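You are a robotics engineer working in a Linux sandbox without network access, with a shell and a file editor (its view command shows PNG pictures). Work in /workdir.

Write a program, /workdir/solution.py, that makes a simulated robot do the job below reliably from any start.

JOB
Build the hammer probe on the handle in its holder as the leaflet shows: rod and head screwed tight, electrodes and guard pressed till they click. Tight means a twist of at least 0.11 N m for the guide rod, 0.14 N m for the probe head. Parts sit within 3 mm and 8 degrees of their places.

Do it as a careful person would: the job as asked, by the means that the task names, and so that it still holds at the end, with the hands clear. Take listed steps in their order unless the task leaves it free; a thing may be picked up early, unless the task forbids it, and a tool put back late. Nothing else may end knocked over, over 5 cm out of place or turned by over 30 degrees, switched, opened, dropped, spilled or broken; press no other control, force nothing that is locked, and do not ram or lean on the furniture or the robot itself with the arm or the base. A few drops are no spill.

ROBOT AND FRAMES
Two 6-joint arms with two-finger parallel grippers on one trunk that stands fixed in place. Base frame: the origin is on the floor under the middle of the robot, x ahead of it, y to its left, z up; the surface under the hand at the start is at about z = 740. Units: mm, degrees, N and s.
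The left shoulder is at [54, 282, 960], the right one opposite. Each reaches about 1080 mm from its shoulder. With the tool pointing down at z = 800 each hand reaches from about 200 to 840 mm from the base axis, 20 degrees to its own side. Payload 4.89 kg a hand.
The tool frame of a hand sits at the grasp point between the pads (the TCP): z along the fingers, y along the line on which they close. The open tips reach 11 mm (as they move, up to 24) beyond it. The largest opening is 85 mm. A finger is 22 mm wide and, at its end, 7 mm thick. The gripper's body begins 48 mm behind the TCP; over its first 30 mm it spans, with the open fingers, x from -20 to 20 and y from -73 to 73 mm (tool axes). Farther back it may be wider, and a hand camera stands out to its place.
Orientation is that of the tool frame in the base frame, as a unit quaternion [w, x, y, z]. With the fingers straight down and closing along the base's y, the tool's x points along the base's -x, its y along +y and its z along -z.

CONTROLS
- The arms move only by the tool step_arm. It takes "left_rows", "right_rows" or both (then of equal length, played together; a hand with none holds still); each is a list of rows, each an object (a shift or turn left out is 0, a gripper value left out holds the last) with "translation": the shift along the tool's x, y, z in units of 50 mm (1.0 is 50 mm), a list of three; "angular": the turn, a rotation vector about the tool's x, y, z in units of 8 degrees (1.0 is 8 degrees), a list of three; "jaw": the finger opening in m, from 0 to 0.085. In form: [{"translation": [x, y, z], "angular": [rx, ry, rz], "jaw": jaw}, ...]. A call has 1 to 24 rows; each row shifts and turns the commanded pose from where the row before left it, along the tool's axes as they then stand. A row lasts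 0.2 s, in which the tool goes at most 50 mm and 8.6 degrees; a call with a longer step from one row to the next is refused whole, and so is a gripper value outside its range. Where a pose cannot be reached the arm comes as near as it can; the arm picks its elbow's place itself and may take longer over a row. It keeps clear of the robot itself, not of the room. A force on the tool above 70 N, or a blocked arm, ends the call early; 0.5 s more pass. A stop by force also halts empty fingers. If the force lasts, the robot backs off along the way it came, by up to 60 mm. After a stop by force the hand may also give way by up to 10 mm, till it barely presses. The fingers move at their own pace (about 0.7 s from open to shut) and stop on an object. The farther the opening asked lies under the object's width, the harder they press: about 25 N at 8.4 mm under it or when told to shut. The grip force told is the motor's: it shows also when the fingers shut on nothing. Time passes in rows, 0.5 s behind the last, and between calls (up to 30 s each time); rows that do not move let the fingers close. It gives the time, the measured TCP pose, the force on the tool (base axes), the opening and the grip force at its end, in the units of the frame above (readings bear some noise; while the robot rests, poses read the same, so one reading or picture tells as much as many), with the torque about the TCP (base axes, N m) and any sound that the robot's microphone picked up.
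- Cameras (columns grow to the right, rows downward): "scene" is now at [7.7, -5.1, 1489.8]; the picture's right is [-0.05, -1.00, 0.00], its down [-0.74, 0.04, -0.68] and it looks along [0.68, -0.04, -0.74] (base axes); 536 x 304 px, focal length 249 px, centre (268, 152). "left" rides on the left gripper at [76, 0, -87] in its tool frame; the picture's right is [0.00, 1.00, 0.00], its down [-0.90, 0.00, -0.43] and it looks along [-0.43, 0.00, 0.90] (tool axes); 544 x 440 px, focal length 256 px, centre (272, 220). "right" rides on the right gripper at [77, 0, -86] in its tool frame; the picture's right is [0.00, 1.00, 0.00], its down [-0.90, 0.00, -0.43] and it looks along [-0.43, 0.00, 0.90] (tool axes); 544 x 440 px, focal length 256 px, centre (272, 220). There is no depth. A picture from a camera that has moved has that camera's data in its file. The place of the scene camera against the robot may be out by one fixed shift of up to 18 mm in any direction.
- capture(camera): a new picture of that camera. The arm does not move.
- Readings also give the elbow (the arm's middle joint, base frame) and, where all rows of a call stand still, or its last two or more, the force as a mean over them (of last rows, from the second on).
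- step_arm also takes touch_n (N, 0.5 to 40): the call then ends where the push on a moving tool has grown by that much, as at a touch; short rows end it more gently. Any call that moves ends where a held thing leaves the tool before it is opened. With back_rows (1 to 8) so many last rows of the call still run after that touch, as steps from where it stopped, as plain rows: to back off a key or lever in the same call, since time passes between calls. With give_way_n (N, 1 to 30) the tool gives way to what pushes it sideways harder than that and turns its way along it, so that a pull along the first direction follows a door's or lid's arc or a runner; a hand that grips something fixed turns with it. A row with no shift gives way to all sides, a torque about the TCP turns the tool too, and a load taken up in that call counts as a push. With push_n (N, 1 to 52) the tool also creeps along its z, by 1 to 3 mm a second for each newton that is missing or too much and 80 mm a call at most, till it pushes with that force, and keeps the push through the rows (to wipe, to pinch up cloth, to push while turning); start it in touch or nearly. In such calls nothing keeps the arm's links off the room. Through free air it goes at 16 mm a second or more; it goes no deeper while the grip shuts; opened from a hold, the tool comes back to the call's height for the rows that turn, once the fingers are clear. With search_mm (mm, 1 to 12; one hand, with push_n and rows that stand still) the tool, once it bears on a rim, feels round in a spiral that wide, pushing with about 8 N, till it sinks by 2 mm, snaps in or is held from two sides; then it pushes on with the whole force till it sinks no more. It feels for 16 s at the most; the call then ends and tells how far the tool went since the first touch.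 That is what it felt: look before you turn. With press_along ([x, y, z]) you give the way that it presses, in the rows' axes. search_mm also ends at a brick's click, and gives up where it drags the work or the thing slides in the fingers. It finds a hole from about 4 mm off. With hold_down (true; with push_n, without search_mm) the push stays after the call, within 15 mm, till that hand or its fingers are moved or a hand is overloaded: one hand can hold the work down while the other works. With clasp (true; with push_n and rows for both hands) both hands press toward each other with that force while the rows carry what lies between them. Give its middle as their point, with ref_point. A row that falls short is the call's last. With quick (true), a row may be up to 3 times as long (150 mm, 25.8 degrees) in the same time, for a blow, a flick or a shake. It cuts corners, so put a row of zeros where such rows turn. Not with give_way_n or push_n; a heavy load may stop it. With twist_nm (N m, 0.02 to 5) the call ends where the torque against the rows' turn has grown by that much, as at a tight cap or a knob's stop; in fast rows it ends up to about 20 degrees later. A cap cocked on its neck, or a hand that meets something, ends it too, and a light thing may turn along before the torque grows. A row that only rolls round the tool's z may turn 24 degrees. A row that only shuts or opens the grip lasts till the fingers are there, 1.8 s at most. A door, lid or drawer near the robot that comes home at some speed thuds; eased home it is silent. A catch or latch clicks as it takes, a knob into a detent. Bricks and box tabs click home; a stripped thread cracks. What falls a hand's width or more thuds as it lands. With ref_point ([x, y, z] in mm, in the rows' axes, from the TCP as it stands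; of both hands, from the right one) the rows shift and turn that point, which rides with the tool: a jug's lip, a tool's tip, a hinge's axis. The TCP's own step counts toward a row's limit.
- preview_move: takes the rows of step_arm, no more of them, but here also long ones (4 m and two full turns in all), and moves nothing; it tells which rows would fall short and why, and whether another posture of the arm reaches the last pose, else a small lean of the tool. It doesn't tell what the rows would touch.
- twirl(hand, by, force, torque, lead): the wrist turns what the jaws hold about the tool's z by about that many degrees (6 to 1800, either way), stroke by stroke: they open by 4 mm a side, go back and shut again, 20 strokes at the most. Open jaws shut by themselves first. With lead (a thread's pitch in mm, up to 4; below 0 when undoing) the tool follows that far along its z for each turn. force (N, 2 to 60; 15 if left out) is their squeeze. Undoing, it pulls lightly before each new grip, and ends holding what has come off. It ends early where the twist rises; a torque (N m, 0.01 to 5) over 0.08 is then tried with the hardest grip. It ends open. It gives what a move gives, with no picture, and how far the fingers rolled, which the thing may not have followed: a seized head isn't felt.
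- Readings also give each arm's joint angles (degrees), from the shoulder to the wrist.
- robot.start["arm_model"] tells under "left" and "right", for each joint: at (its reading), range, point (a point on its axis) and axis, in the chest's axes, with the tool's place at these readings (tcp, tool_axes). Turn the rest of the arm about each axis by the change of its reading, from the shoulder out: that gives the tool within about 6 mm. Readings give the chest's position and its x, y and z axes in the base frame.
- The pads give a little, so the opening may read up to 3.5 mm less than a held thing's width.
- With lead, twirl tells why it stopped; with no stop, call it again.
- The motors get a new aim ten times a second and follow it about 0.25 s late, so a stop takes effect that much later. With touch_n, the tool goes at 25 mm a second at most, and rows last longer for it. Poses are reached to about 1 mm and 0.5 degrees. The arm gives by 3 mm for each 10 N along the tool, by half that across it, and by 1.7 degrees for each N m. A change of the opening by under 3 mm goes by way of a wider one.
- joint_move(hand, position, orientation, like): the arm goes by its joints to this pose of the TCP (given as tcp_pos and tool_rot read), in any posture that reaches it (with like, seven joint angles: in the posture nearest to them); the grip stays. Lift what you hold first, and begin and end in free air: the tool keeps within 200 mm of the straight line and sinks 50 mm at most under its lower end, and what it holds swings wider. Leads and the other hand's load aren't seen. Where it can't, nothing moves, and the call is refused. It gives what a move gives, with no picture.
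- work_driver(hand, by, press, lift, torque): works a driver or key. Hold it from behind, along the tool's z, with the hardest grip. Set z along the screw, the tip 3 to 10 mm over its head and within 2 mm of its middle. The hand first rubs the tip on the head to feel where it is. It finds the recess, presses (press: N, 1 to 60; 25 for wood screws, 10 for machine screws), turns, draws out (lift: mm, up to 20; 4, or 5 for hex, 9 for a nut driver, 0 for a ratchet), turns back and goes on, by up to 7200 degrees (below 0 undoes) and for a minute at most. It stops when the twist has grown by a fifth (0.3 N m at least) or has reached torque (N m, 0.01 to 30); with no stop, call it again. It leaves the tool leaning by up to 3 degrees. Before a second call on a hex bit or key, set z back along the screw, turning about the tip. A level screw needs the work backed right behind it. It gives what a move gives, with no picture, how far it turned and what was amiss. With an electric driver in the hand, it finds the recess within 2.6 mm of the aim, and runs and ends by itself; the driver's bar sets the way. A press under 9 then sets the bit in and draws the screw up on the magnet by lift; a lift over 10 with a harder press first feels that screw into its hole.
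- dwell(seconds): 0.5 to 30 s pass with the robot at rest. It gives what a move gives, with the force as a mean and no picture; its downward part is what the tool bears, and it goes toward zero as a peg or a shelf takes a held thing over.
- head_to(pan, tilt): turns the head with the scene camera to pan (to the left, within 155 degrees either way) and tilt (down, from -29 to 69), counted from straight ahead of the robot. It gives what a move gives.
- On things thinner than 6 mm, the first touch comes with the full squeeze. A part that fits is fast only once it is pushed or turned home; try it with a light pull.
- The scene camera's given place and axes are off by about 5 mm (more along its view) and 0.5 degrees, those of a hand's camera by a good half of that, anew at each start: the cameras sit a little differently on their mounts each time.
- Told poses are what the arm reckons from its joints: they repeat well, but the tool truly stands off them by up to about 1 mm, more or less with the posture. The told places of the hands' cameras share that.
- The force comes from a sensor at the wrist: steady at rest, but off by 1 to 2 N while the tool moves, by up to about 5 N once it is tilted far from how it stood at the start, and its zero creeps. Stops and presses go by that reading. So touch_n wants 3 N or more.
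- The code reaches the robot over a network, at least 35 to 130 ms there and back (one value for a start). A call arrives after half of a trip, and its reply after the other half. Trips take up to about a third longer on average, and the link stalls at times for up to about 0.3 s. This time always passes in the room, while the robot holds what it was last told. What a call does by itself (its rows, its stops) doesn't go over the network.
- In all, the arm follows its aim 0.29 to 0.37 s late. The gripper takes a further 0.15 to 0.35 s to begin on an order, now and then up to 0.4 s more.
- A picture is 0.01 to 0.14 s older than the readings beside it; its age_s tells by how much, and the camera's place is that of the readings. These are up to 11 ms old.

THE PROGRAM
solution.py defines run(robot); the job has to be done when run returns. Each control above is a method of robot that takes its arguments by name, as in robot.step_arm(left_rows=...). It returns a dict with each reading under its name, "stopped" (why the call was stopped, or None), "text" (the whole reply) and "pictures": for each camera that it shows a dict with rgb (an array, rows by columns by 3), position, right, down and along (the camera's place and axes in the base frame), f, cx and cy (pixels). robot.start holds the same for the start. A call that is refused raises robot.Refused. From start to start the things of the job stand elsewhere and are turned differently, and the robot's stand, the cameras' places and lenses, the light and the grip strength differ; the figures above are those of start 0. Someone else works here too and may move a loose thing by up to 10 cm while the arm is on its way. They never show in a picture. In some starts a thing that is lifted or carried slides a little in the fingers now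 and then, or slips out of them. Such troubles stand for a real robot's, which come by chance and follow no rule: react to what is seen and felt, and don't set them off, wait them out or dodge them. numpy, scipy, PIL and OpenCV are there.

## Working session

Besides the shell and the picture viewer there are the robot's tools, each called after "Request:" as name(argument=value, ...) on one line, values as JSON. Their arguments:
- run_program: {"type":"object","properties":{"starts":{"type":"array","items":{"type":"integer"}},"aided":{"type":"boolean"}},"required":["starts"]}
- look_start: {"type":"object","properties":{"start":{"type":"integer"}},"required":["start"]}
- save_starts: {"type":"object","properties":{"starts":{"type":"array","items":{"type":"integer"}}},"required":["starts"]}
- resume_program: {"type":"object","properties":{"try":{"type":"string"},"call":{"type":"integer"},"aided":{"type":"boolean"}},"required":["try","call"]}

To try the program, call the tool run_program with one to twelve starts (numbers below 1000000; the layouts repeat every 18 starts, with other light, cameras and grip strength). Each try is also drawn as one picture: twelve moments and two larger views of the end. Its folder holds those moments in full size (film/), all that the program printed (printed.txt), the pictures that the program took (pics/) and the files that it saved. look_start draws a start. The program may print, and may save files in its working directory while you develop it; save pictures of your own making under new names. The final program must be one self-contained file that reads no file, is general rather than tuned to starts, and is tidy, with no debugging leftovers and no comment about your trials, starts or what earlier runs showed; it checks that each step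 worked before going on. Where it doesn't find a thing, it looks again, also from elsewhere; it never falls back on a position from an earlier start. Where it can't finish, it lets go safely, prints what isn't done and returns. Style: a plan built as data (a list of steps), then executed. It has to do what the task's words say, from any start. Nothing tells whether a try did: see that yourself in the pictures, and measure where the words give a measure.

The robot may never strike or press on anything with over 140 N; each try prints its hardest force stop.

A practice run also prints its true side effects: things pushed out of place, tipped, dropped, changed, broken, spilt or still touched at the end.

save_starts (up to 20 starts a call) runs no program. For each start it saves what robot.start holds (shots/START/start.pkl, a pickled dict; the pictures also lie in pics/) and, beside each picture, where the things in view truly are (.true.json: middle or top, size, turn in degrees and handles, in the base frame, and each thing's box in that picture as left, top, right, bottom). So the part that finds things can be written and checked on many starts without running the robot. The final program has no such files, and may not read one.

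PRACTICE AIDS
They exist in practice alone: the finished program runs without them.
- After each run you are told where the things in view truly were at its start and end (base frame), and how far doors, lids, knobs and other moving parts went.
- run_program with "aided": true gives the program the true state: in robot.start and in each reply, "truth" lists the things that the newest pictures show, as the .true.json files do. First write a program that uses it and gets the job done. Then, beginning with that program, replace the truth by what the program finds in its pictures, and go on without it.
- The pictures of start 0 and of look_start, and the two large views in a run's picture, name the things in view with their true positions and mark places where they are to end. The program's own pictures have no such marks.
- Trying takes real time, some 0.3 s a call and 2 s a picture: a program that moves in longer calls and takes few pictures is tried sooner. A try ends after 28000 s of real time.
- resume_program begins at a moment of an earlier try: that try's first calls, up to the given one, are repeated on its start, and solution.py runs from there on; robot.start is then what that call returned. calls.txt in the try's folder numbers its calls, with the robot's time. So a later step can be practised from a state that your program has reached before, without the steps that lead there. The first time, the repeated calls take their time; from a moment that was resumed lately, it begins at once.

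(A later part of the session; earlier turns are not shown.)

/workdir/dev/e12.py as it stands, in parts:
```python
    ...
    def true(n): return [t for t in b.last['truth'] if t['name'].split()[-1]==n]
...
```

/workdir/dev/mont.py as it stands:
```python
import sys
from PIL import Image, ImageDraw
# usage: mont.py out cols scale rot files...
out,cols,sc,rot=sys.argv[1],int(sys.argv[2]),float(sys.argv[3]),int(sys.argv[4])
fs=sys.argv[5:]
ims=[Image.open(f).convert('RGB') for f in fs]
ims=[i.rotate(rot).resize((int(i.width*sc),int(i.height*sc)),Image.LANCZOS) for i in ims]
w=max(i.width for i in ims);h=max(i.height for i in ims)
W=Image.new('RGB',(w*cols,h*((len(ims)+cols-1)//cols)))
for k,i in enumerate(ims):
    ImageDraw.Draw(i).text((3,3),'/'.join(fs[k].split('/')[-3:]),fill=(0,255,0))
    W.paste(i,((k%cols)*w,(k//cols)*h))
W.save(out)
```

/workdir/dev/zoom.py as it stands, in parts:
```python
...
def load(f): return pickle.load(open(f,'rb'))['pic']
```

```bash
cd /workdir; ls runs | tail -4; for d in $(ls -d runs/* | tail -3); do echo == $d; grep -v '^move' $d/printed.txt | cut -c1-420; done
```

```text
015_start0
016_start1
016_start10
016_start11
== runs/016_start1
wall start 7962.494345426559
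grip t 12.1 [770.8, 69.6, 785.7] F [0.1, -0.4, 0.1] T [0.06, 0.01, 0.01] 11.9 20.6 []
   TRUE electrode [771.0, 69.0, 886.0] 175.0 0 [863.0, 908.0] {}
   TRUE probe head [789.0, -177.0, 763.0] 86.0 0 [749.0, 778.0] {}
   TRUE electrode [790.0, -165.0, 806.0] -100.0 0 [784.0, 829.0] {}
   TRUE electrode [906.0, -274.0, 762.0] 129.0 0 [740.0, 785.0] {}
STOP t: 21.6 | tcp_pos: [789.7, -163.8, 805.7] | ft_force: [-0.1, 0.0, 1.3] | ft_torque: [-0.02, -0.01, 0.02] | finger_gap: 11.9 | grip_force: 21.1 | heard: snap | stopped in row 10 (right hand): the force on the tool changed by as much as was asked; the commanded pose now lies on the row's line, as far along as the tool got
touch t 21.6 [789.7, -163.8, 805.7] F [-0.1, 0.0, 1.3] T [-0.02, -0.01, 0.02] 11.9 21.1 ['heard: snap', "stopped in row 10 (right hand): the force on the tool changed by as much as was asked; the commanded pose now lies on the row's line, as far along as the tool got"]
   TRUE electrode [790.0, -164.0, 792.0] -100.0 0 [769.0, 814.0] {}
   TRUE electrode [906.0, -274.0, 762.0] 129.0 0 [740.0, 785.0] {}
push 8 t 23.4 [789.7, -163.8, 805.6] F [-1.9, -0.3, 8.1] T [-0.05, 0.06, 0.02] 11.9 21.0 []
push 12 t 25.1 [789.9, -163.7, 805.6] F [-3.3, -0.5, 12.1] T [-0.06, 0.04, 0.03] 11.9 20.8 []
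push 16 t 26.8 [790.3, -163.2, 803.9] F [-3.9, -1.2, 14.6] T [0.02, 0.1, 0.02] 11.9 20.9 []
push 20 t 28.6 [790.5, -163.5, 802.2] F [-5.6, -1.7, 19.0] T [0.03, 0.13, 0.02] 11.9 20.8 []
push 25 t 30.3 [790.6, -163.5, 802.1] F [-6.1, 0.5, 24.4] T [-0.01, 0.2, 0.02] 11.9 21.0 []
push 32 t 32.0 [790.7, -163.5, 802.0] F [-5.5, 0.0, 32.0] T [-0.01, 0.16, 0.01] 11.9 20.7 []
   TRUE electrode [791.0, -164.0, 792.0] -101.0 0 [769.0, 814.0] {}
   TRUE electrode [906.0, -274.0, 762.0] 129.0 0 [740.0, 785.0] {}
open t 34.3 [791.2, -163.5, 802.3] F [0.5, 0.2, 0.0] T [-0.03, 0.07, 0.02] 24.1 0.0 []
   TRUE electrode [791.0, -164.0, 792.0] -101.0 0 [769.0, 814.0] {}
   TRUE electrode [906.0, -274.0, 762.0] 129.0 0 [740.0, 785.0] {}
grip t 44.3 [906.1, -273.9, 776.6] F [-0.2, 0.2, 0.4] T [-0.04, -0.03, 0.03] 11.9 20.3 []
   TRUE electrode [791.0, -164.0, 792.0] -101.0 0 [769.0, 814.0] {}
   TRUE electrode [906.0, -274.0, 885.0] 129.0 0 [863.0, 908.0] {}
   TRUE probe head [790.0, -177.0, 763.0] 86.0 0 [749.0, 778.0] {}
   TRUE electrode [791.0, -164.0, 792.0] -101.0 0 [769.0, 814.0] {}
   TRUE electrode [787.0, -190.0, 806.0] -145.0 1 [783.0, 828.0] {}
STOP t: 53.9 | tcp_pos: [788.4, -189.6, 805.5] | ft_force: [0.0, -0.1, 1.0] | ft_torque: [0.04, -0.03, 0.02] | finger_gap: 11.9 | grip_force: 20.7 | heard: snap | stopped in row 10 (right hand): the force on the tool changed by as much as was asked; the commanded pose now lies on the row's line, as far along as the tool got
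touch t 53.9 [788.4, -189.6, 805.5] F [0.0, -0.1, 1.0] T [0.04, -0.03, 0.02] 11.9 20.7 ['heard: snap', "stopped in row 10 (right hand): the force on the tool changed by as much as was asked; the commanded pose now lies on the row's line, as far along as the tool got"]
   TRUE electrode [791.0, -165.0, 792.0] -102.0 0 [769.0, 814.0] {}
   TRUE electrode [788.0, -190.0, 792.0] -145.0 0 [769.0, 814.0] {}
push 8 t 55.7 [788.4, -189.6, 805.5] F [-1.9, -0.5, 8.5] T [-0.02, 0.08, 0.04] 11.9 21.0 []
push 12 t 57.5 [788.5, -189.6, 805.5] F [-2.9, -0.9, 12.2] T [-0.02, 0.11, 0.04] 11.9 20.6 []
push 16 t 59.2 [788.3, -189.4, 804.3] F [-0.9, -0.4, 14.2] T [-0.07, 0.13, 0.04] 11.9 21.0 []
push 20 t 60.9 [788.4, -189.4, 802.1] F [-2.9, -1.0, 19.5] T [-0.07, 0.1, 0.02] 11.9 20.5 []
push 25 t 62.6 [788.5, -189.4, 802.0] F [-4.2, -1.4, 23.5] T [-0.07, 0.14, 0.04] 11.9 21.2 []
push 32 t 64.4 [788.6, -189.3, 801.9] F [-7.1, -2.4, 33.7] T [-0.04, 0.22, 0.05] 11.9 21.2 []
   TRUE electrode [791.0, -165.0, 792.0] -102.0 0 [769.0, 814.0] {}
   TRUE electrode [789.0, -190.0, 792.0] -146.0 0 [769.0, 814.0] {}
open t 67.2 [789.3, -189.1, 801.8] F [0.6, -0.3, 0.1] T [0.04, 0.07, 0.02] 24.1 0.0 ['heard: pop']
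   TRUE electrode [791.0, -165.0, 792.0] -102.0 0 [769.0, 814.0] {}
   TRUE electrode [789.0, -190.0, 791.0] -147.0 0 [769.0, 814.0] {}
grip t 77.1 [696.3, -119.3, 800.0] F [0.2, -0.5, 0.1] T [0.08, 0.04, 0.03] 49.3 21.0 []
   TRUE electrode guard [696.0, -120.0, 874.0] 101.0 0 [846.0, 902.0] {}
   TRUE probe head [790.0, -178.0, 763.0] 85.0 0 [749.0, 778.0] {}
   TRUE electrode guard [789.0, -178.0, 808.0] 101.0 0 [780.0, 836.0] {}
STOP t: 85.2 | tcp_pos: [789.8, -176.9, 818.9] | ft_force: [0.2, -0.2, 0.5] | ft_torque: [0.04, -0.03, 0.03] | finger_gap: 48.6 | grip_force: 20.8 | heard: snap | stopped in row 11 (right hand): the force on the tool changed by as much as was asked; the commanded pose now lies on the row's line, as far along as the tool got
touch t 85.2 [789.8, -176.9, 818.9] F [0.2, -0.2, 0.5] T [0.04, -0.03, 0.03] 48.6 20.8 ['heard: snap', "stopped in row 11 (right hand): the force on the tool changed by as much as was asked; the commanded pose now lies on the row's line, as far along as the tool got"]
   TRUE probe head [789.0, -178.0, 764.0] 85.0 0 [749.0, 778.0] {}
   TRUE electrode guard [789.0, -178.0, 793.0] 101.0 0 [765.0, 821.0] {}
search t 102.6 [792.9, -176.6, 818.8] F [0.1, 2.4, 7.8] T [0.01, 0.05, 0.02] 48.6 20.9 ['the right tool went since the first touch: [2.9, 0.3, 0.0]']
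   TRUE probe head [793.0, -177.0, 764.0] 84.0 0 [749.0, 778.0] {}
   TRUE electrode guard [793.0, -177.0, 793.0] 101.0 0 [765.0, 821.0] {}
push 8 t 104.4 [792.5, -176.9, 818.8] F [0.7, 1.8, 7.5] T [-0.02, 0.07, 0.01] 48.6 21.2 []
push 12 t 106.1 [792.7, -176.9, 818.8] F [-2.5, 2.2, 11.6] T [-0.09, 0.1, 0.0] 48.6 21.1 []
push 16 t 107.9 [792.8, -176.9, 818.7] F [-4.7, 1.7, 17.7] T [-0.09, 0.06, 0.0] 48.6 20.9 []
push 20 t 109.6 [792.8, -177.0, 818.2] F [-2.2, 1.4, 19.3] T [0.05, 0.05, 0.02] 48.6 21.1 []
push 25 t 111.3 [793.4, -177.2, 809.0] F [-0.9, 0.8, 14.9] T [0.07, 0.04, 0.03] 48.6 20.8 []
push 32 t 113.0 [793.1, -177.4, 793.6] F [0.7, 1.1, 14.7] T [0.06, 0.05, 0.02] 48.6 20.2 []
push 40 t 114.8 [793.8, -177.2, 788.2] F [-5.0, 0.3, 39.3] T [0.0, 0.18, 0.02] 49.3 21.2 []
   TRUE probe head [793.0, -178.0, 763.0] 85.0 0 [749.0, 778.0] {}
   TRUE electrode guard [793.0, -178.0, 793.0] 101.0 0 [765.0, 821.0] {}
open t 117.1 [794.8, -177.3, 788.2] F [0.0, 0.2, 0.3] T [-0.03, 0.02, 0.02] 70.0 0.0 []
   TRUE probe head [793.0, -178.0, 763.0] 85.0 0 [749.0, 778.0] {}
   TRUE electrode guard [793.0, -178.0, 793.0] 101.0 0 [765.0, 821.0] {}
wall end 8164.655610322952 sim 119.3
== runs/016_start10
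wall start 7962.055205821991
grip t 11.9 [560.7, -130.9, 786.6] F [-0.4, -0.1, 0.3] T [0.0, -0.06, -0.01] 11.9 37.5 []
   TRUE electrode [792.0, -112.0, 771.0] -104.0 0 [749.0, 794.0] {}
   TRUE electrode [561.0, -131.0, 885.0] -143.0 1 [863.0, 908.0] {}
   TRUE probe head [625.0, -109.0, 763.0] -39.0 0 [749.0, 778.0] {}
   TRUE electrode [792.0, -112.0, 771.0] -104.0 0 [749.0, 794.0] {}
   TRUE electrode [634.0, -117.0, 805.0] 178.0 1 [783.0, 828.0] {}
STOP t: 20.5 | tcp_pos: [634.1, -116.6, 806.8] | ft_force: [0.6, -0.3, 0.5] | ft_torque: [0.06, 0.04, 0.0] | finger_gap: 11.9 | grip_force: 37.8 | heard: snap | stopped in row 10 (right hand): the force on the tool changed by as much as was asked; the commanded pose now lies on the row's line, as far along as the tool got
touch t 20.5 [634.1, -116.6, 806.8] F [0.6, -0.3, 0.5] T [0.06, 0.04, 0.0] 11.9 37.8 ['heard: snap', "stopped in row 10 (right hand): the force on the tool changed by as much as was asked; the commanded pose now lies on the row's line, as far along as the tool got"]
   TRUE electrode [792.0, -112.0, 771.0] -104.0 0 [749.0, 794.0] {}
   TRUE electrode [634.0, -117.0, 792.0] 178.0 1 [769.0, 814.0] {}
push 8 t 22.4 [634.1, -116.8, 806.6] F [-1.5, -1.5, 6.5] T [0.13, 0.06, 0.01] 11.9 38.1 []
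push 12 t 24.2 [634.3, -116.7, 806.6] F [-2.6, -1.5, 11.0] T [0.04, 0.08, 0.01] 11.9 38.2 []
push 16 t 25.9 [634.5, -116.7, 806.5] F [-3.8, -2.2, 15.6] T [0.09, 0.07, 0.02] 11.9 38.3 []
push 20 t 27.7 [634.6, -116.7, 806.7] F [-4.4, -2.1, 20.2] T [-0.01, 0.15, 0.01] 11.9 38.2 []
push 25 t 29.5 [634.9, -116.5, 804.3] F [-3.4, -3.1, 22.5] T [0.03, 0.12, 0.0] 11.6 37.7 []
push 32 t 31.3 [635.2, -116.3, 802.4] F [-6.4, -4.0, 32.5] T [-0.04, 0.15, 0.01] 11.6 37.7 []
   TRUE electrode [792.0, -112.0, 771.0] -104.0 0 [749.0, 794.0] {}
   TRUE electrode [635.0, -117.0, 792.0] 178.0 0 [769.0, 814.0] {}
open t 33.8 [636.2, -116.5, 802.5] F [0.3, -0.4, 0.2] T [0.04, 0.05, 0.0] 24.4 0.0 ['heard: pop']
   TRUE electrode [792.0, -112.0, 771.0] -104.0 0 [749.0, 794.0] {}
   TRUE electrode [636.0, -117.0, 791.0] 177.0 0 [769.0, 814.0] {}
grip t 42.6 [791.9, -111.6, 785.7] F [0.0, -0.7, 0.4] T [0.12, 0.0, -0.01] 11.6 37.8 []
   TRUE electrode [792.0, -111.0, 886.0] -104.0 0 [863.0, 908.0] {}
   TRUE electrode [636.0, -117.0, 791.0] 177.0 0 [769.0, 814.0] {}
   TRUE probe head [626.0, -109.0, 763.0] -39.0 0 [749.0, 778.0] {}
   TRUE electrode [616.0, -101.0, 806.0] -142.0 0 [783.0, 828.0] {}
   TRUE electrode [636.0, -117.0, 791.0] 177.0 0 [769.0, 814.0] {}
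STOP t: 51.2 | tcp_pos: [615.4, -100.6, 805.6] | ft_force: [-0.6, -0.3, 0.6] | ft_torque: [0.07, -0.15, 0.0] | finger_gap: 11.6 | grip_force: 38.0 | heard: snap | stopped in row 10 (right hand): the force on the tool changed by as much as was asked; the commanded pose now lies on the row's line, as far along as the tool got
touch t 51.2 [615.4, -100.6, 805.6] F [-0.6, -0.3, 0.6] T [0.07, -0.15, 0.0] 11.6 38.0 ['heard: snap', "stopped in row 10 (right hand): the force on the tool changed by as much as was asked; the commanded pose now lies on the row's line, as far along as the tool got"]
   TRUE electrode [616.0, -101.0, 792.0] -142.0 0 [769.0, 814.0] {}
   TRUE electrode [635.0, -116.0, 792.0] 178.0 0 [769.0, 814.0] {}
push 8 t 53.1 [615.4, -100.6, 805.6] F [-2.1, -1.6, 7.2] T [0.12, -0.06, -0.01] 11.6 37.7 []
push 12 t 54.9 [615.4, -100.5, 805.5] F [-4.0, -2.0, 13.8] T [0.04, -0.03, -0.02] 11.6 37.3 []
push 16 t 56.7 [615.5, -100.5, 805.5] F [-3.8, -2.3, 15.9] T [0.04, 0.07, -0.02] 11.6 36.8 []
push 20 t 58.5 [615.6, -100.4, 805.5] F [-4.7, -2.5, 18.2] T [0.01, 0.07, -0.02] 11.6 37.2 []
push 25 t 60.2 [615.9, -100.6, 803.0] F [-1.7, -2.8, 22.2] T [-0.02, 0.2, -0.02] 11.6 37.5 []
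push 32 t 62.0 [615.8, -100.3, 802.3] F [-5.1, -3.4, 30.3] T [-0.09, 0.11, -0.02] 11.6 38.1 []
   TRUE electrode [616.0, -101.0, 792.0] -142.0 0 [769.0, 814.0] {}
   TRUE electrode [636.0, -116.0, 791.0] 178.0 0 [769.0, 814.0] {}
open t 64.6 [616.2, -100.3, 802.5] F [-0.1, -0.1, -1.1] T [0.02, 0.0, -0.01] 24.4 0.1 ['heard: pop']
   TRUE electrode [616.0, -101.0, 791.0] -142.0 0 [769.0, 814.0] {}
   TRUE electrode [636.0, -116.0, 791.0] 178.0 0 [769.0, 814.0] {}
grip t 74.7 [881.4, -274.1, 791.7] F [0.3, -0.5, -0.5] T [0.07, 0.06, 0.01] 49.6 37.6 []
   TRUE electrode guard [880.0, -274.0, 877.0] -141.0 0 [849.0, 905.0] {}
STOP t: 79.8 | tcp_pos: [647.6, -123.4, 900.3] | ft_force: [0.1, -0.2, -1.1] | ft_torque: [0.03, 0.04, -0.02] | finger_gap: 0.0 | grip_force: 30.5 | heard: thud | stopped in row 7 (right hand): the held thing left the tool; the commanded pose is now the measured one
   TRUE probe head [626.0, -109.0, 763.0] -40.0 0 [749.0, 778.0] {}
   TRUE electrode guard [815.0, -182.0, 777.0] -169.0 0 [749.0, 805.0] {}
STOP t: 84.8 | tcp_pos: [624.2, -108.5, 815.5] | ft_force: [-0.1, -0.1, 0.5] | ft_torque: [0.03, -0.01, 0.0] | finger_gap: 0.0 | grip_force: 30.6 | heard: snap | stopped in row 10 (right hand): the force on the tool changed by as much as was asked; the commanded pose now lies on the row's line, as far along as the tool got
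touch t 84.8 [624.2, -108.5, 815.5] F [-0.1, -0.1, 0.5] T [0.03, -0.01, 0.0] 0.0 30.6 ['heard: snap', "stopped in row 10 (right hand): the force on the tool changed by as much as was asked; the commanded pose now lies on the row's line, as far along as the tool got"]
   TRUE probe head [624.0, -109.0, 763.0] -39.0 0 [749.0, 778.0] {}
   TRUE electrode guard [815.0, -182.0, 777.0] -169.0 0 [749.0, 805.0] {}
search t 102.3 [623.8, -105.7, 815.2] F [-1.7, -0.3, 8.5] T [0.04, 0.18, 0.02] 0.0 30.4 ['the right tool went since the first touch: [-0.4, 2.9, -0.1]', 'heard: pop']
   TRUE probe head [624.0, -105.0, 763.0] -41.0 0 [749.0, 778.0] {}
   TRUE electrode guard [815.0, -182.0, 777.0] -169.0 0 [749.0, 805.0] {}
push 8 t 104.2 [624.2, -105.7, 815.3] F [-1.5, -0.5, 8.2] T [0.11, 0.09, 0.0] 0.0 30.4 []
push 12 t 105.9 [624.2, -105.7, 815.2] F [-2.7, -1.3, 12.3] T [0.15, 0.13, 0.01] 0.0 30.1 []
push 16 t 107.7 [624.3, -105.7, 815.1] F [-3.8, -1.8, 16.5] T [0.14, 0.18, 0.02] 0.0 29.7 []
push 20 t 109.5 [624.4, -105.5, 815.3] F [-4.5, -1.8, 19.2] T [0.08, 0.17, 0.01] 0.0 30.8 ['heard: snap']
push 25 t 111.3 [624.5, -105.5, 815.2] F [-6.2, -2.6, 25.9] T [0.06, 0.24, 0.0] 0.0 30.4 []
push 32 t 113.1 [624.6, -105.5, 815.2] F [-7.4, -3.1, 32.4] T [0.04, 0.32, 0.02] 0.0 30.1 []
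push 40 t 114.8 [624.8, -105.4, 815.1] F [-9.3, -3.6, 39.4] T [-0.03, 0.36, 0.02] 0.0 30.4 []
   TRUE probe head [624.0, -105.0, 763.0] -41.0 0 [749.0, 778.0] {}
   TRUE electrode guard [815.0, -182.0, 777.0] -169.0 0 [749.0, 805.0] {}
open t 118.0 [625.3, -105.4, 815.4] F [0.5, -0.6, 0.1] T [0.09, 0.08, 0.0] 70.5 0.1 ['heard: pop, pop']
   TRUE probe head [625.0, -108.0, 763.0] -71.0 0 [749.0, 778.0] {}
   TRUE electrode guard [815.0, -182.0, 777.0] -169.0 0 [749.0, 805.0] {}
wall end 8157.833951473236 sim 120.2
== runs/016_start11
wall start 7962.0595943927765
grip t 10.2 [645.9, -32.4, 785.9] F [-0.1, -0.2, 0.1] T [0.03, 0.0, 0.01] 11.5 32.2 []
   TRUE electrode [646.0, -32.0, 886.0] 168.0 1 [863.0, 909.0] {}
   TRUE electrode [596.0, 17.0, 771.0] -123.0 0 [749.0, 794.0] {}
   TRUE probe head [720.0, -37.0, 763.0] -21.0 0 [749.0, 778.0] {}
   TRUE electrode [732.0, -41.0, 806.0] 147.0 1 [783.0, 828.0] {}
   TRUE electrode [596.0, 17.0, 771.0] -123.0 0 [749.0, 794.0] {}
STOP t: 17.9 | tcp_pos: [731.8, -41.3, 806.1] | ft_force: [0.4, 0.0, 1.0] | ft_torque: [0.0, 0.05, 0.01] | finger_gap: 11.5 | grip_force: 31.8 | heard: snap | stopped in row 10 (right hand): the force on the tool changed by as much as was asked; the commanded pose now lies on the row's line, as far along as the tool got
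touch t 17.9 [731.8, -41.3, 806.1] F [0.4, 0.0, 1.0] T [0.0, 0.05, 0.01] 11.5 31.8 ['heard: snap', "stopped in row 10 (right hand): the force on the tool changed by as much as was asked; the commanded pose now lies on the row's line, as far along as the tool got"]
   TRUE electrode [732.0, -41.0, 792.0] 147.0 0 [769.0, 814.0] {}
   TRUE electrode [596.0, 17.0, 771.0] -123.0 0 [749.0, 794.0] {}
push 8 t 19.7 [731.9, -41.3, 806.1] F [-1.4, -0.8, 6.7] T [0.0, 0.08, 0.03] 11.5 32.2 []
push 12 t 21.4 [732.1, -41.3, 806.0] F [-1.9, -1.0, 10.6] T [-0.06, 0.16, 0.03] 11.5 31.5 []
push 16 t 23.1 [732.5, -41.1, 805.8] F [-3.4, -1.6, 16.1] T [-0.1, 0.17, 0.02] 11.5 31.7 []
push 20 t 24.8 [732.5, -41.3, 803.7] F [-0.8, -1.4, 18.1] T [-0.1, 0.14, 0.0] 11.5 32.0 []
push 25 t 26.4 [732.6, -41.4, 802.4] F [-2.3, -2.1, 24.4] T [-0.14, 0.22, 0.02] 11.5 31.7 []
push 32 t 28.1 [732.8, -41.3, 802.3] F [-4.5, -3.0, 31.6] T [-0.15, 0.19, 0.02] 11.5 32.1 []
   TRUE electrode [733.0, -41.0, 792.0] 148.0 0 [769.0, 814.0] {}
   TRUE electrode [596.0, 17.0, 771.0] -123.0 0 [749.0, 794.0] {}
open t 30.4 [733.4, -41.2, 802.7] F [-0.3, 0.1, 0.6] T [-0.02, -0.04, 0.0] 24.9 0.1 ['heard: pop']
   TRUE electrode [733.0, -41.0, 791.0] 148.0 0 [769.0, 814.0] {}
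   TRUE electrode [596.0, 17.0, 771.0] -123.0 0 [749.0, 794.0] {}
grip t 38.3 [595.9, 17.1, 785.8] F [0.7, -0.3, 1.1] T [0.05, 0.12, 0.01] 11.5 32.2 []
   TRUE electrode [733.0, -41.0, 791.0] 148.0 0 [769.0, 814.0] {}
   TRUE electrode [596.0, 17.0, 886.0] -123.0 1 [863.0, 908.0] {}
   TRUE probe head [721.0, -37.0, 763.0] -21.0 0 [749.0, 778.0] {}
   TRUE electrode [733.0, -41.0, 791.0] 148.0 0 [769.0, 814.0] {}
   TRUE electrode [709.0, -33.0, 806.0] -144.0 1 [783.0, 828.0] {}
STOP t: 46.0 | tcp_pos: [708.3, -33.0, 805.8] | ft_force: [0.3, 0.0, 1.5] | ft_torque: [0.01, 0.02, 0.02] | finger_gap: 11.5 | grip_force: 31.9 | heard: snap | stopped in row 10 (right hand): the force on the tool changed by as much as was asked; the commanded pose now lies on the row's line, as far along as the tool got
touch t 46.0 [708.3, -33.0, 805.8] F [0.3, 0.0, 1.5] T [0.01, 0.02, 0.02] 11.5 31.9 ['heard: snap', "stopped in row 10 (right hand): the force on the tool changed by as much as was asked; the commanded pose now lies on the row's line, as far along as the tool got"]
   TRUE electrode [732.0, -41.0, 792.0] 149.0 0 [769.0, 814.0] {}
   TRUE electrode [709.0, -33.0, 792.0] -144.0 0 [769.0, 814.0] {}
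push 8 t 47.8 [708.3, -33.0, 805.8] F [-0.8, -0.8, 6.9] T [-0.01, 0.14, 0.02] 11.5 32.1 []
push 12 t 49.5 [708.3, -32.9, 805.7] F [-3.0, -1.7, 12.9] T [0.0, 0.11, 0.01] 11.5 31.8 []
push 16 t 51.1 [708.4, -32.9, 805.7] F [-3.5, -2.1, 15.0] T [-0.01, 0.11, 0.02] 11.5 31.8 []
push 20 t 52.8 [708.9, -32.8, 803.3] F [-2.7, -2.5, 17.0] T [-0.02, 0.2, 0.02] 11.5 31.6 []
push 25 t 54.5 [709.1, -32.7, 802.6] F [-4.0, -3.1, 26.2] T [-0.04, 0.05, 0.01] 11.5 31.5 []
push 32 t 56.2 [709.1, -32.7, 802.5] F [-5.2, -4.2, 30.8] T [0.01, 0.08, -0.02] 11.5 31.9 []
   TRUE electrode [733.0, -41.0, 791.0] 149.0 0 [769.0, 814.0] {}
   TRUE electrode [709.0, -33.0, 792.0] -144.0 0 [769.0, 814.0] {}
open t 58.5 [709.6, -32.7, 802.7] F [-0.1, -0.3, 0.3] T [0.04, -0.01, 0.02] 24.9 0.1 ['heard: pop']
   TRUE electrode [733.0, -41.0, 791.0] 149.0 0 [769.0, 814.0] {}
   TRUE electrode [709.0, -33.0, 791.0] -144.0 0 [769.0, 814.0] {}
grip t 67.1 [742.1, -229.7, 800.0] F [0.7, -0.2, 0.1] T [0.05, 0.1, 0.01] 49.6 32.2 []
   TRUE electrode guard [740.0, -229.0, 877.0] 140.0 0 [849.0, 905.0] {}
   TRUE probe head [721.0, -37.0, 763.0] -20.0 0 [749.0, 778.0] {}
   TRUE electrode guard [719.0, -36.0, 811.0] 140.0 0 [783.0, 839.0] {}
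STOP t: 77.3 | tcp_pos: [720.3, -36.2, 815.8] | ft_force: [0.4, -0.4, 0.2] | ft_torque: [0.06, 0.02, 0.02] | finger_gap: 49.6 | grip_force: 31.7 | heard: snap | stopped in row 12 (right hand): the force on the tool changed by as much as was asked; the commanded pose now lies on the row's line, as far along as the tool got
touch t 77.3 [720.3, -36.2, 815.8] F [0.4, -0.4, 0.2] T [0.06, 0.02, 0.02] 49.6 31.7 ['heard: snap', "stopped in row 12 (right hand): the force on the tool changed by as much as was asked; the commanded pose now lies on the row's line, as far along as the tool got"]
   TRUE probe head [719.0, -36.0, 763.0] -20.0 0 [749.0, 778.0] {}
   TRUE electrode guard [719.0, -36.0, 793.0] 140.0 0 [765.0, 821.0] {}
search t 94.7 [719.7, -33.9, 816.3] F [-3.5, -5.2, 7.3] T [-0.05, 0.08, 0.08] 49.6 31.8 ['the right tool went since the first touch: [-0.4, 2.1, 0.1]']
   TRUE probe head [719.0, -34.0, 764.0] -18.0 0 [749.0, 778.0] {}
   TRUE electrode guard [719.0, -34.0, 793.0] 139.0 0 [765.0, 821.0] {}
push 8 t 96.4 [720.5, -34.0, 816.0] F [-2.1, -6.1, 8.4] T [-0.11, 0.07, 0.05] 49.6 31.4 []
push 12 t 98.1 [720.5, -34.0, 816.0] F [-0.8, -6.1, 10.1] T [-0.13, 0.04, 0.05] 49.6 31.9 []
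push 16 t 99.8 [720.6, -34.0, 816.0] F [-1.8, -7.3, 16.1] T [-0.07, 0.13, 0.05] 49.6 31.1 []
push 20 t 101.5 [720.7, -33.9, 815.9] F [-2.8, -7.2, 19.8] T [-0.15, 0.14, 0.04] 49.6 31.8 []
push 25 t 103.2 [721.7, -33.7, 811.8] F [-1.6, -4.9, 19.4] T [-0.1, 0.08, -0.05] 49.6 31.6 []
push 32 t 104.8 [722.1, -33.8, 804.7] F [-2.2, -6.5, 29.3] T [0.04, 0.19, -0.05] 49.3 30.5 []
push 40 t 106.5 [722.4, -34.2, 803.7] F [-4.9, -9.7, 39.0] T [0.54, 0.28, 0.02] 49.3 30.5 []
   TRUE probe head [721.0, -33.0, 763.0] -14.0 0 [749.0, 778.0] {}
   TRUE electrode guard [721.0, -34.0, 793.0] 146.0 0 [765.0, 821.0] {}
open t 109.0 [723.3, -34.2, 804.1] F [0.0, -0.5, -0.1] T [0.06, 0.0, 0.02] 70.3 0.1 []
   TRUE probe head [722.0, -33.0, 763.0] -14.0 0 [749.0, 778.0] {}
   TRUE electrode guard [722.0, -33.0, 793.0] 146.0 0 [765.0, 821.0] {}
wall end 8153.790969371796 sim 111.2
```

```bash
cd /workdir
python dev/mont.py /tmp/m.png 3 1.0 0 runs/016_start1/s0.png runs/016_start10/s0.png runs/016_start11/s0.png runs/016_start1/electrode2_0.png runs/016_start10/guard_0.png runs/016_start11/h0.png runs/016_start1/electrode2_3.png runs/016_start10/electrode2_2.png runs/016_start11/guard_3.png
```

```text
(no output)
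```

View /tmp/m.png

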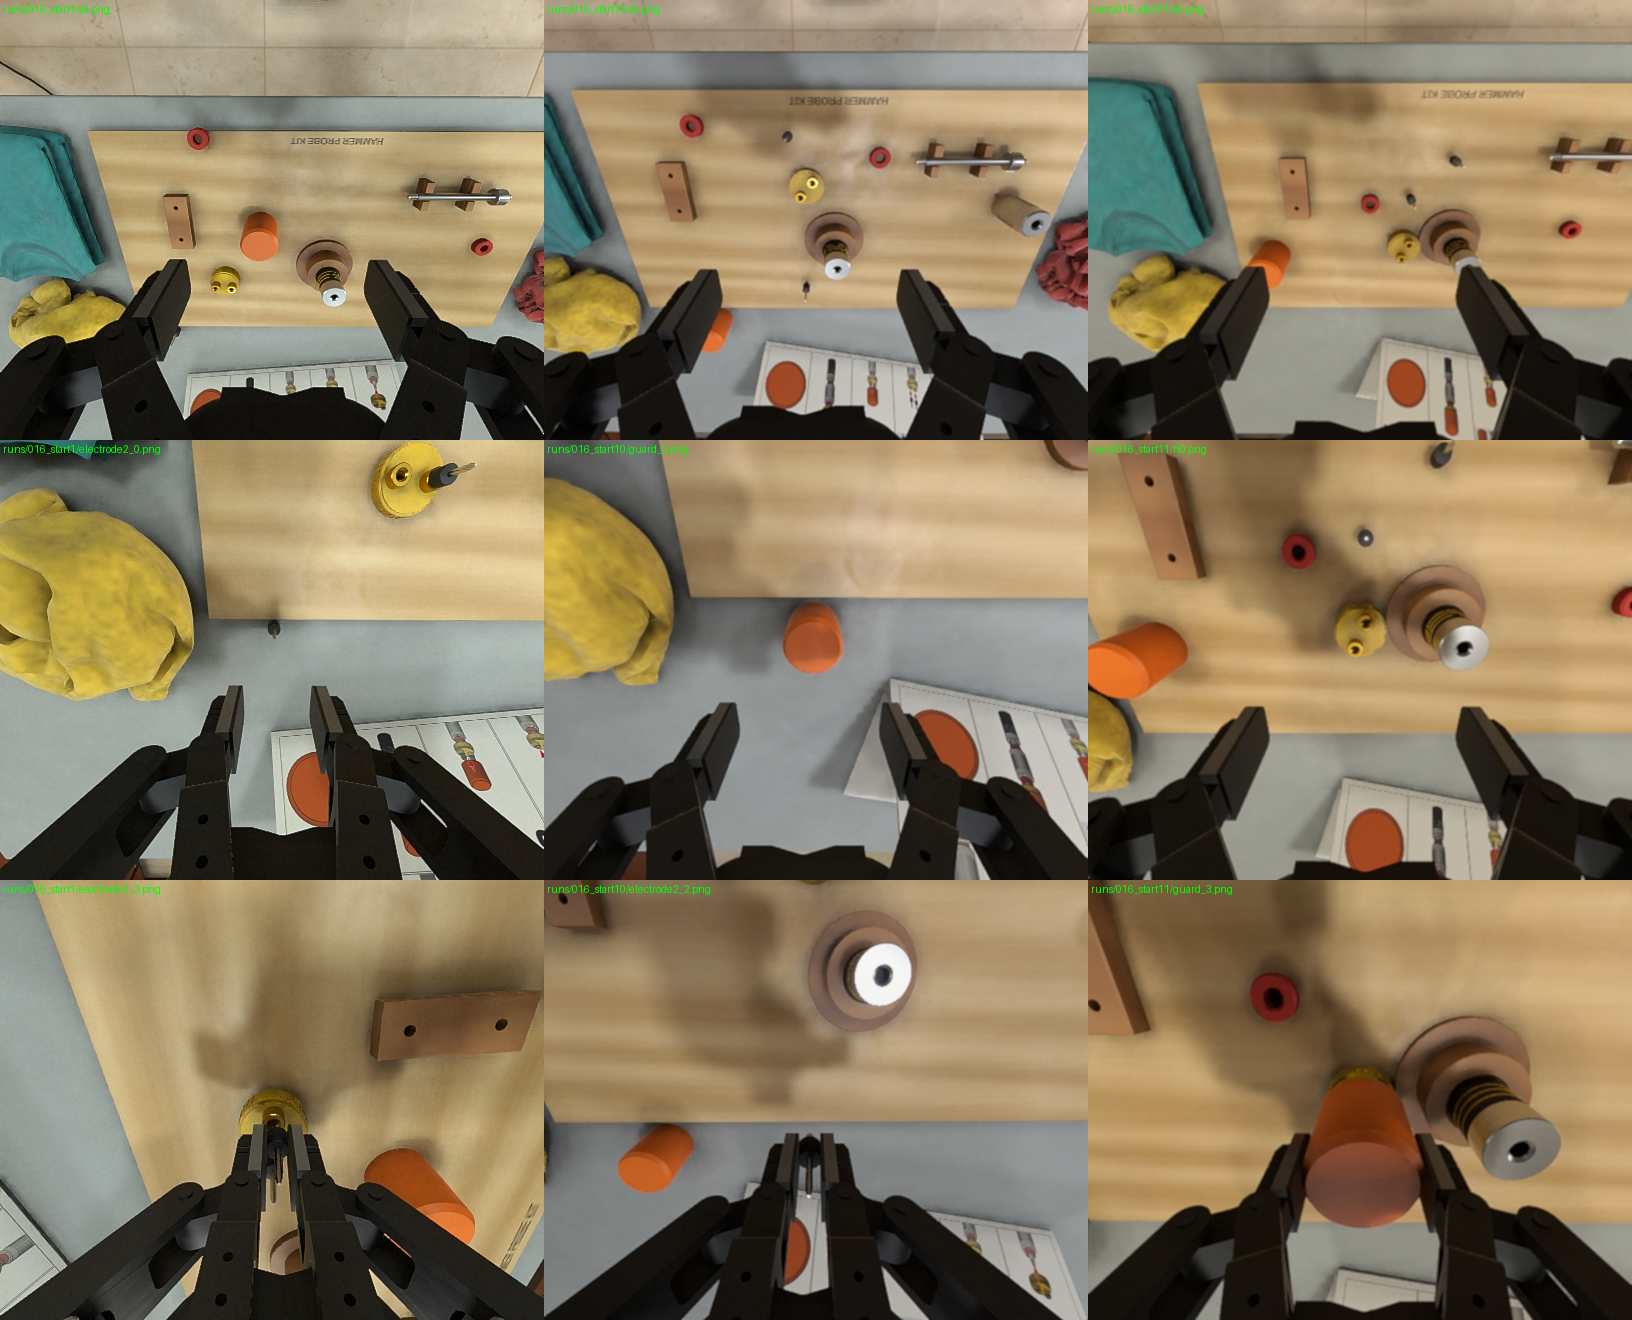

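```bash
cd /workdir && python dev/mont.py /tmp/m.png 3 1.0 0 runs/005_start0/{handle,handle2,rod,rod2,head,head2,weight,buf,el}.png; ls runs/013_start0/film; python - <<'E'
import pickle
d=pickle.load(open('/workdir/runs/016_start1/h0.pkl','rb'))
print({k:v for k,v in d['pic'].items() if k!='rgb'}); print(d['read'].keys())
E
```

```text
00_203s.png
01_203s.png
02_280s.png
03_280s.png
04_280s.png
05_280s.png
06_296s.png
07_296s.png
08_296s.png
09_296s.png
10_311s.png
11_311s.png
{'position': array([ 714.1, -176.8,  986.4]), 'right': array([-1.8e-03,  1.0e+00, -1.0e-04]), 'down': array([0.904 , 0.0016, 0.4275]), 'along': array([ 4.275e-01,  6.000e-04, -9.040e-01]), 'f': 256.1, 'cx': 272.0, 'cy': 220.0, 'age_s': 0.044}
dict_keys(['stopped', 'text', 't', 'left_tcp_pos', 'left_tool_rot', 'left_ft_force', 'left_ft_torque', 'left_finger_gap', 'left_grip_force', 'left_joint angles', 'left_elbow', 'right_tcp_pos', 'right_tool_rot', 'right_ft_force', 'right_ft_torque', 'right_finger_gap', 'right_grip_force', 'right_joint angles', 'right_elbow', 'chest position', 'chest axes', 'head pan, tilt', 'arm_model', "left joints allow a turn about the tool's z of", "right joints allow a turn about the tool's z of", 'taken'])
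```

View /tmp/m.png

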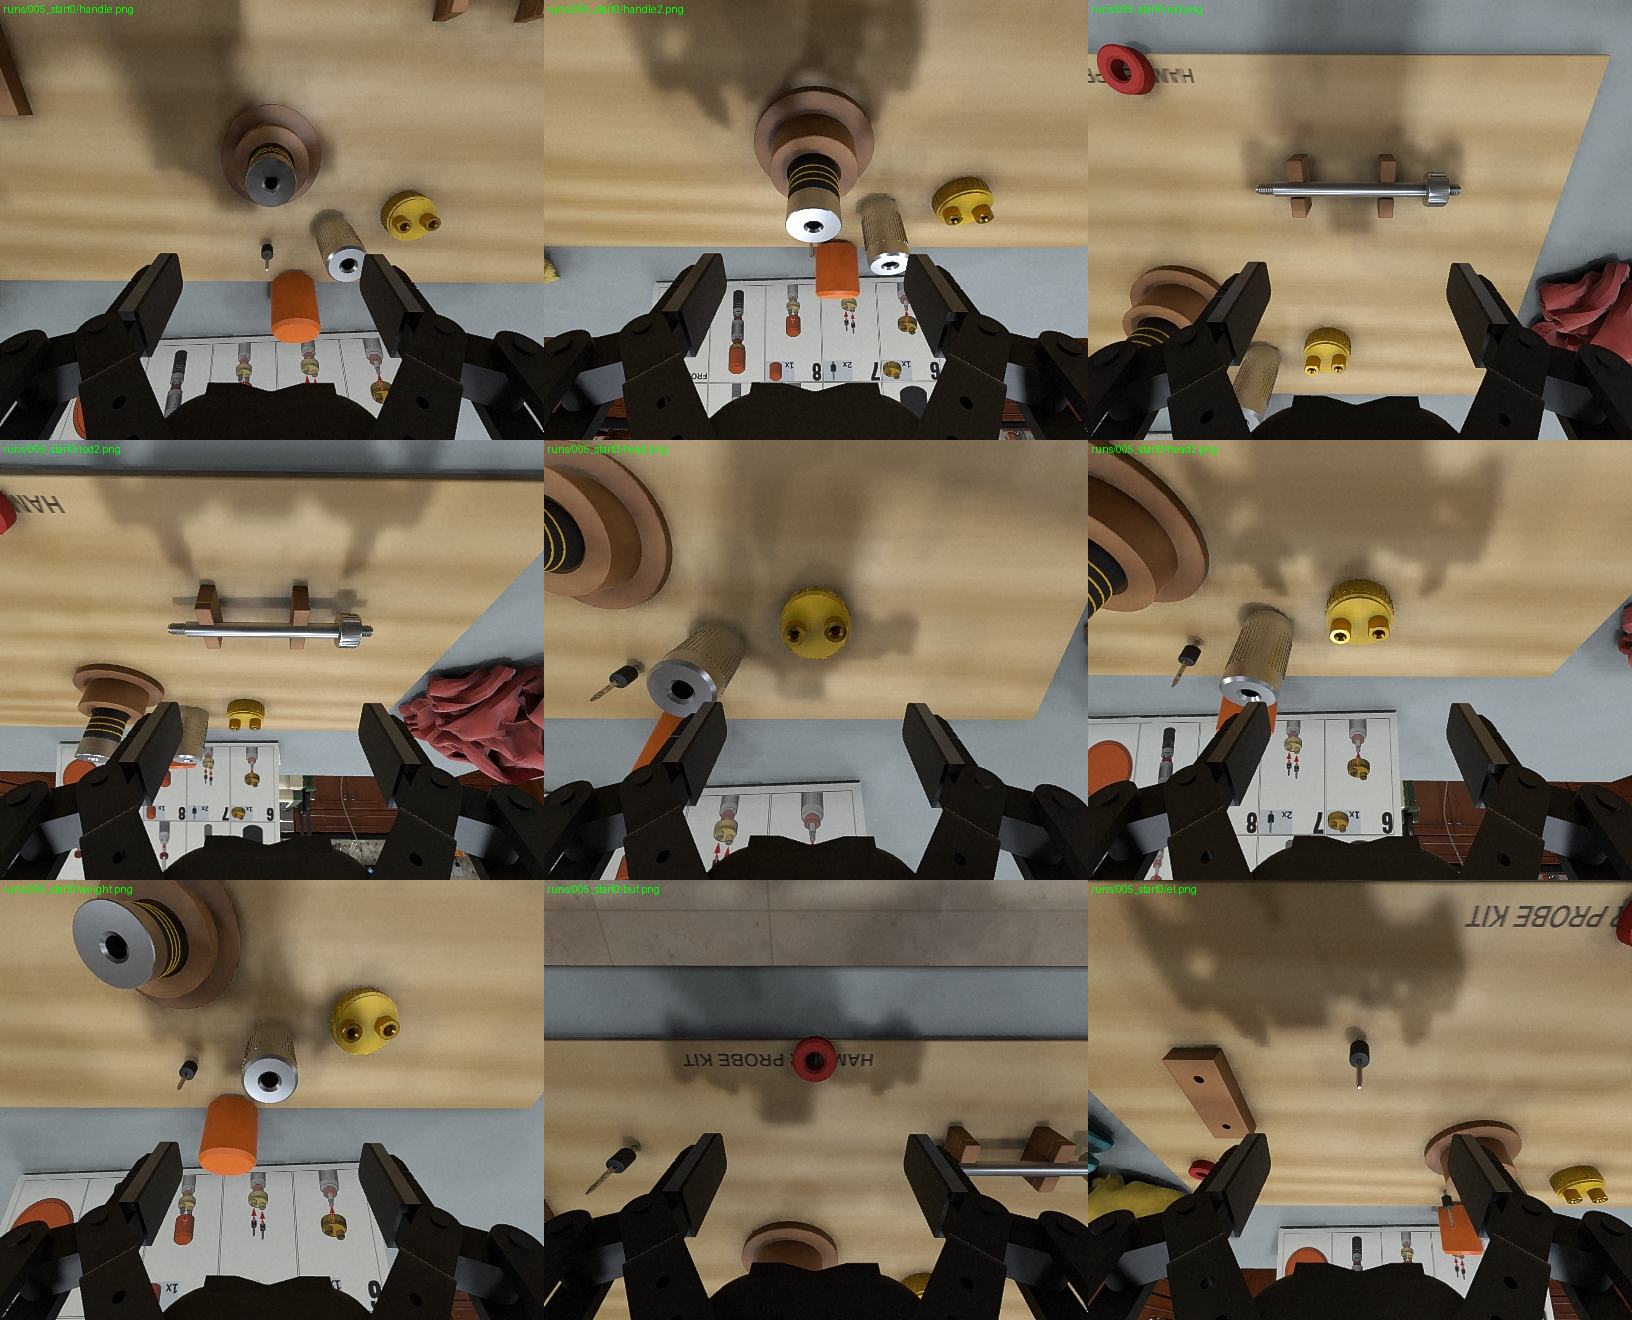

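View /workdir/runs/013_start0/film.png

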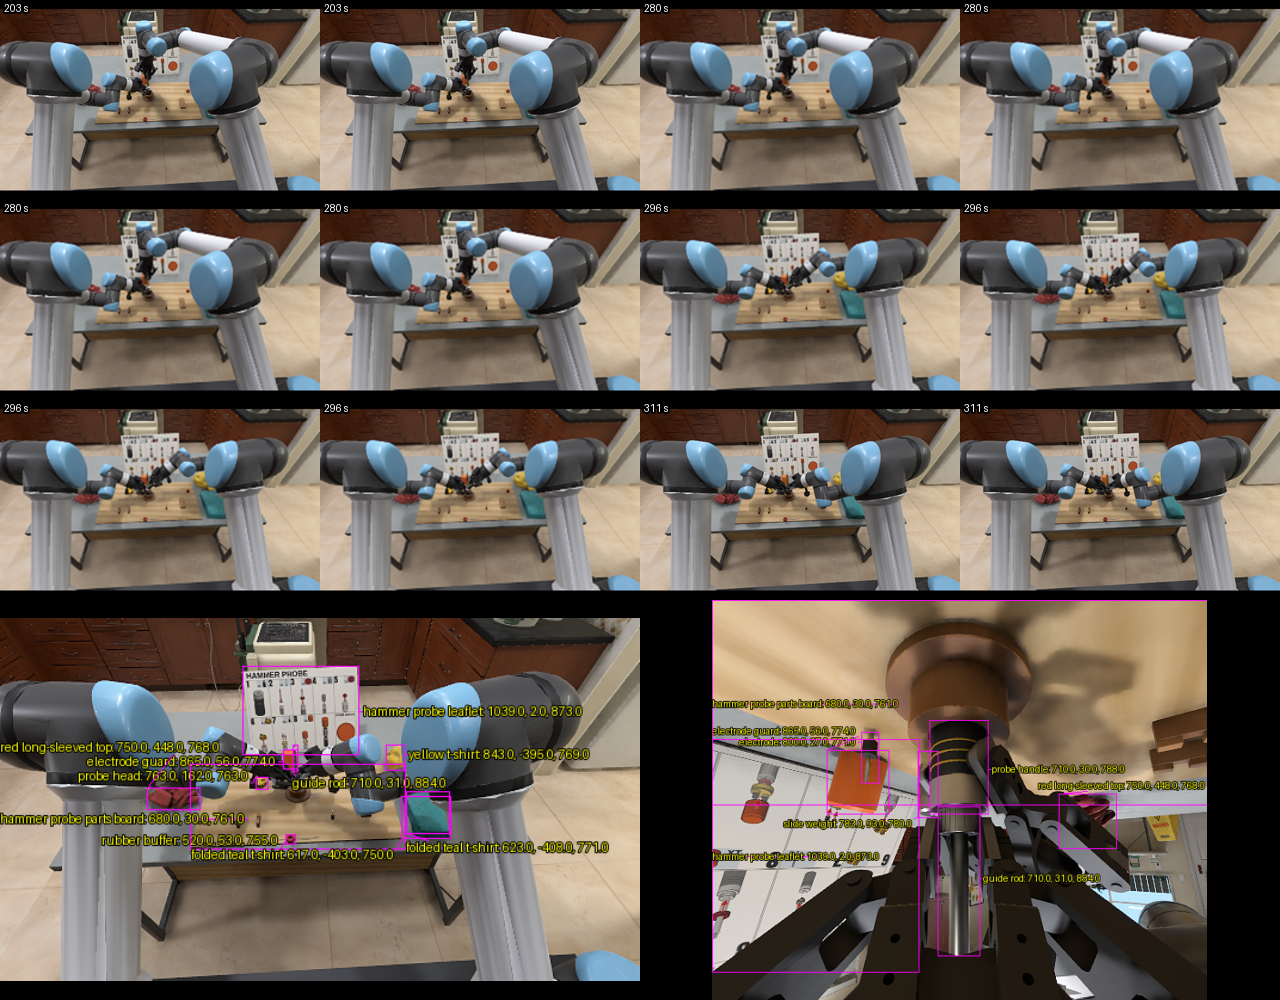

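```bash
cd /workdir && python - <<'E'
import json,numpy as np,glob
for s in range(18):
    T={}
    for c in('scene','left','right'):
        for t in json.load(open(f'shots/{s}/pics/000_{c}.true.json'))['things']:
            T[t['name']]=t
    H=np.array(T['probe handle']['centre'])
    L=T.get('hammer probe leaflet')
    print(s,L and (np.array(L['centre'])-H,L['size'],L['yaw'],L['tilt'],L['foot_top_z']), [(n[:3],(np.array(t['centre'])-H)[:2]) for n,t in T.items() if 'shirt' in n or 'top' in n])
E
python dev/mont.py /tmp/m.png 4 0.9 0 shots/{0,1,2,3,5,7,9,10,12,14,15,17}/pics/000_scene.png
```

```text
0 None [('fol', array([ -93., -433.])), ('red', array([ 40., 418.])), ('yel', array([ 133., -425.]))]
1 None [('fol', array([ -94., -433.])), ('red', array([ 40., 418.]))]
2 None [('red', array([ 40., 418.])), ('fol', array([ -93., -432.]))]
3 None [('red', array([ 40., 418.])), ('fol', array([ -94., -433.])), ('yel', array([ 133., -425.]))]
4 None [('fol', array([ -94., -433.])), ('red', array([ 40., 418.])), ('yel', array([ 133., -425.]))]
5 None [('fol', array([ -94., -433.])), ('yel', array([ 133., -425.]))]
6 None [('fol', array([ -93., -433.])), ('red', array([ 40., 418.])), ('yel', array([ 133., -425.]))]
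7 None [('fol', array([ -94., -433.])), ('red', array([ 40., 418.]))]
8 None [('red', array([ 40., 418.])), ('fol', array([ -94., -433.]))]
9 None [('fol', array([ -94., -433.])), ('red', array([ 40., 418.])), ('yel', array([ 133., -425.]))]
10 None [('fol', array([ -94., -433.])), ('yel', array([ 133., -425.])), ('red', array([ 40., 418.]))]
11 None [('fol', array([ -93., -433.]))]
12 None [('fol', array([ -93., -433.])), ('red', array([ 40., 418.])), ('yel', array([ 133., -425.]))]
13 None [('red', array([ 40., 418.])), ('fol', array([ -94., -433.]))]
14 None [('red', array([ 40., 418.])), ('fol', array([ -93., -433.])), ('yel', array([ 133., -425.]))]
15 None [('fol', array([ -94., -433.])), ('red', array([ 40., 418.]))]
16 None [('fol', array([ -94., -433.])), ('yel', array([ 133., -425.]))]
17 None [('fol', array([ -93., -432.]))]
```

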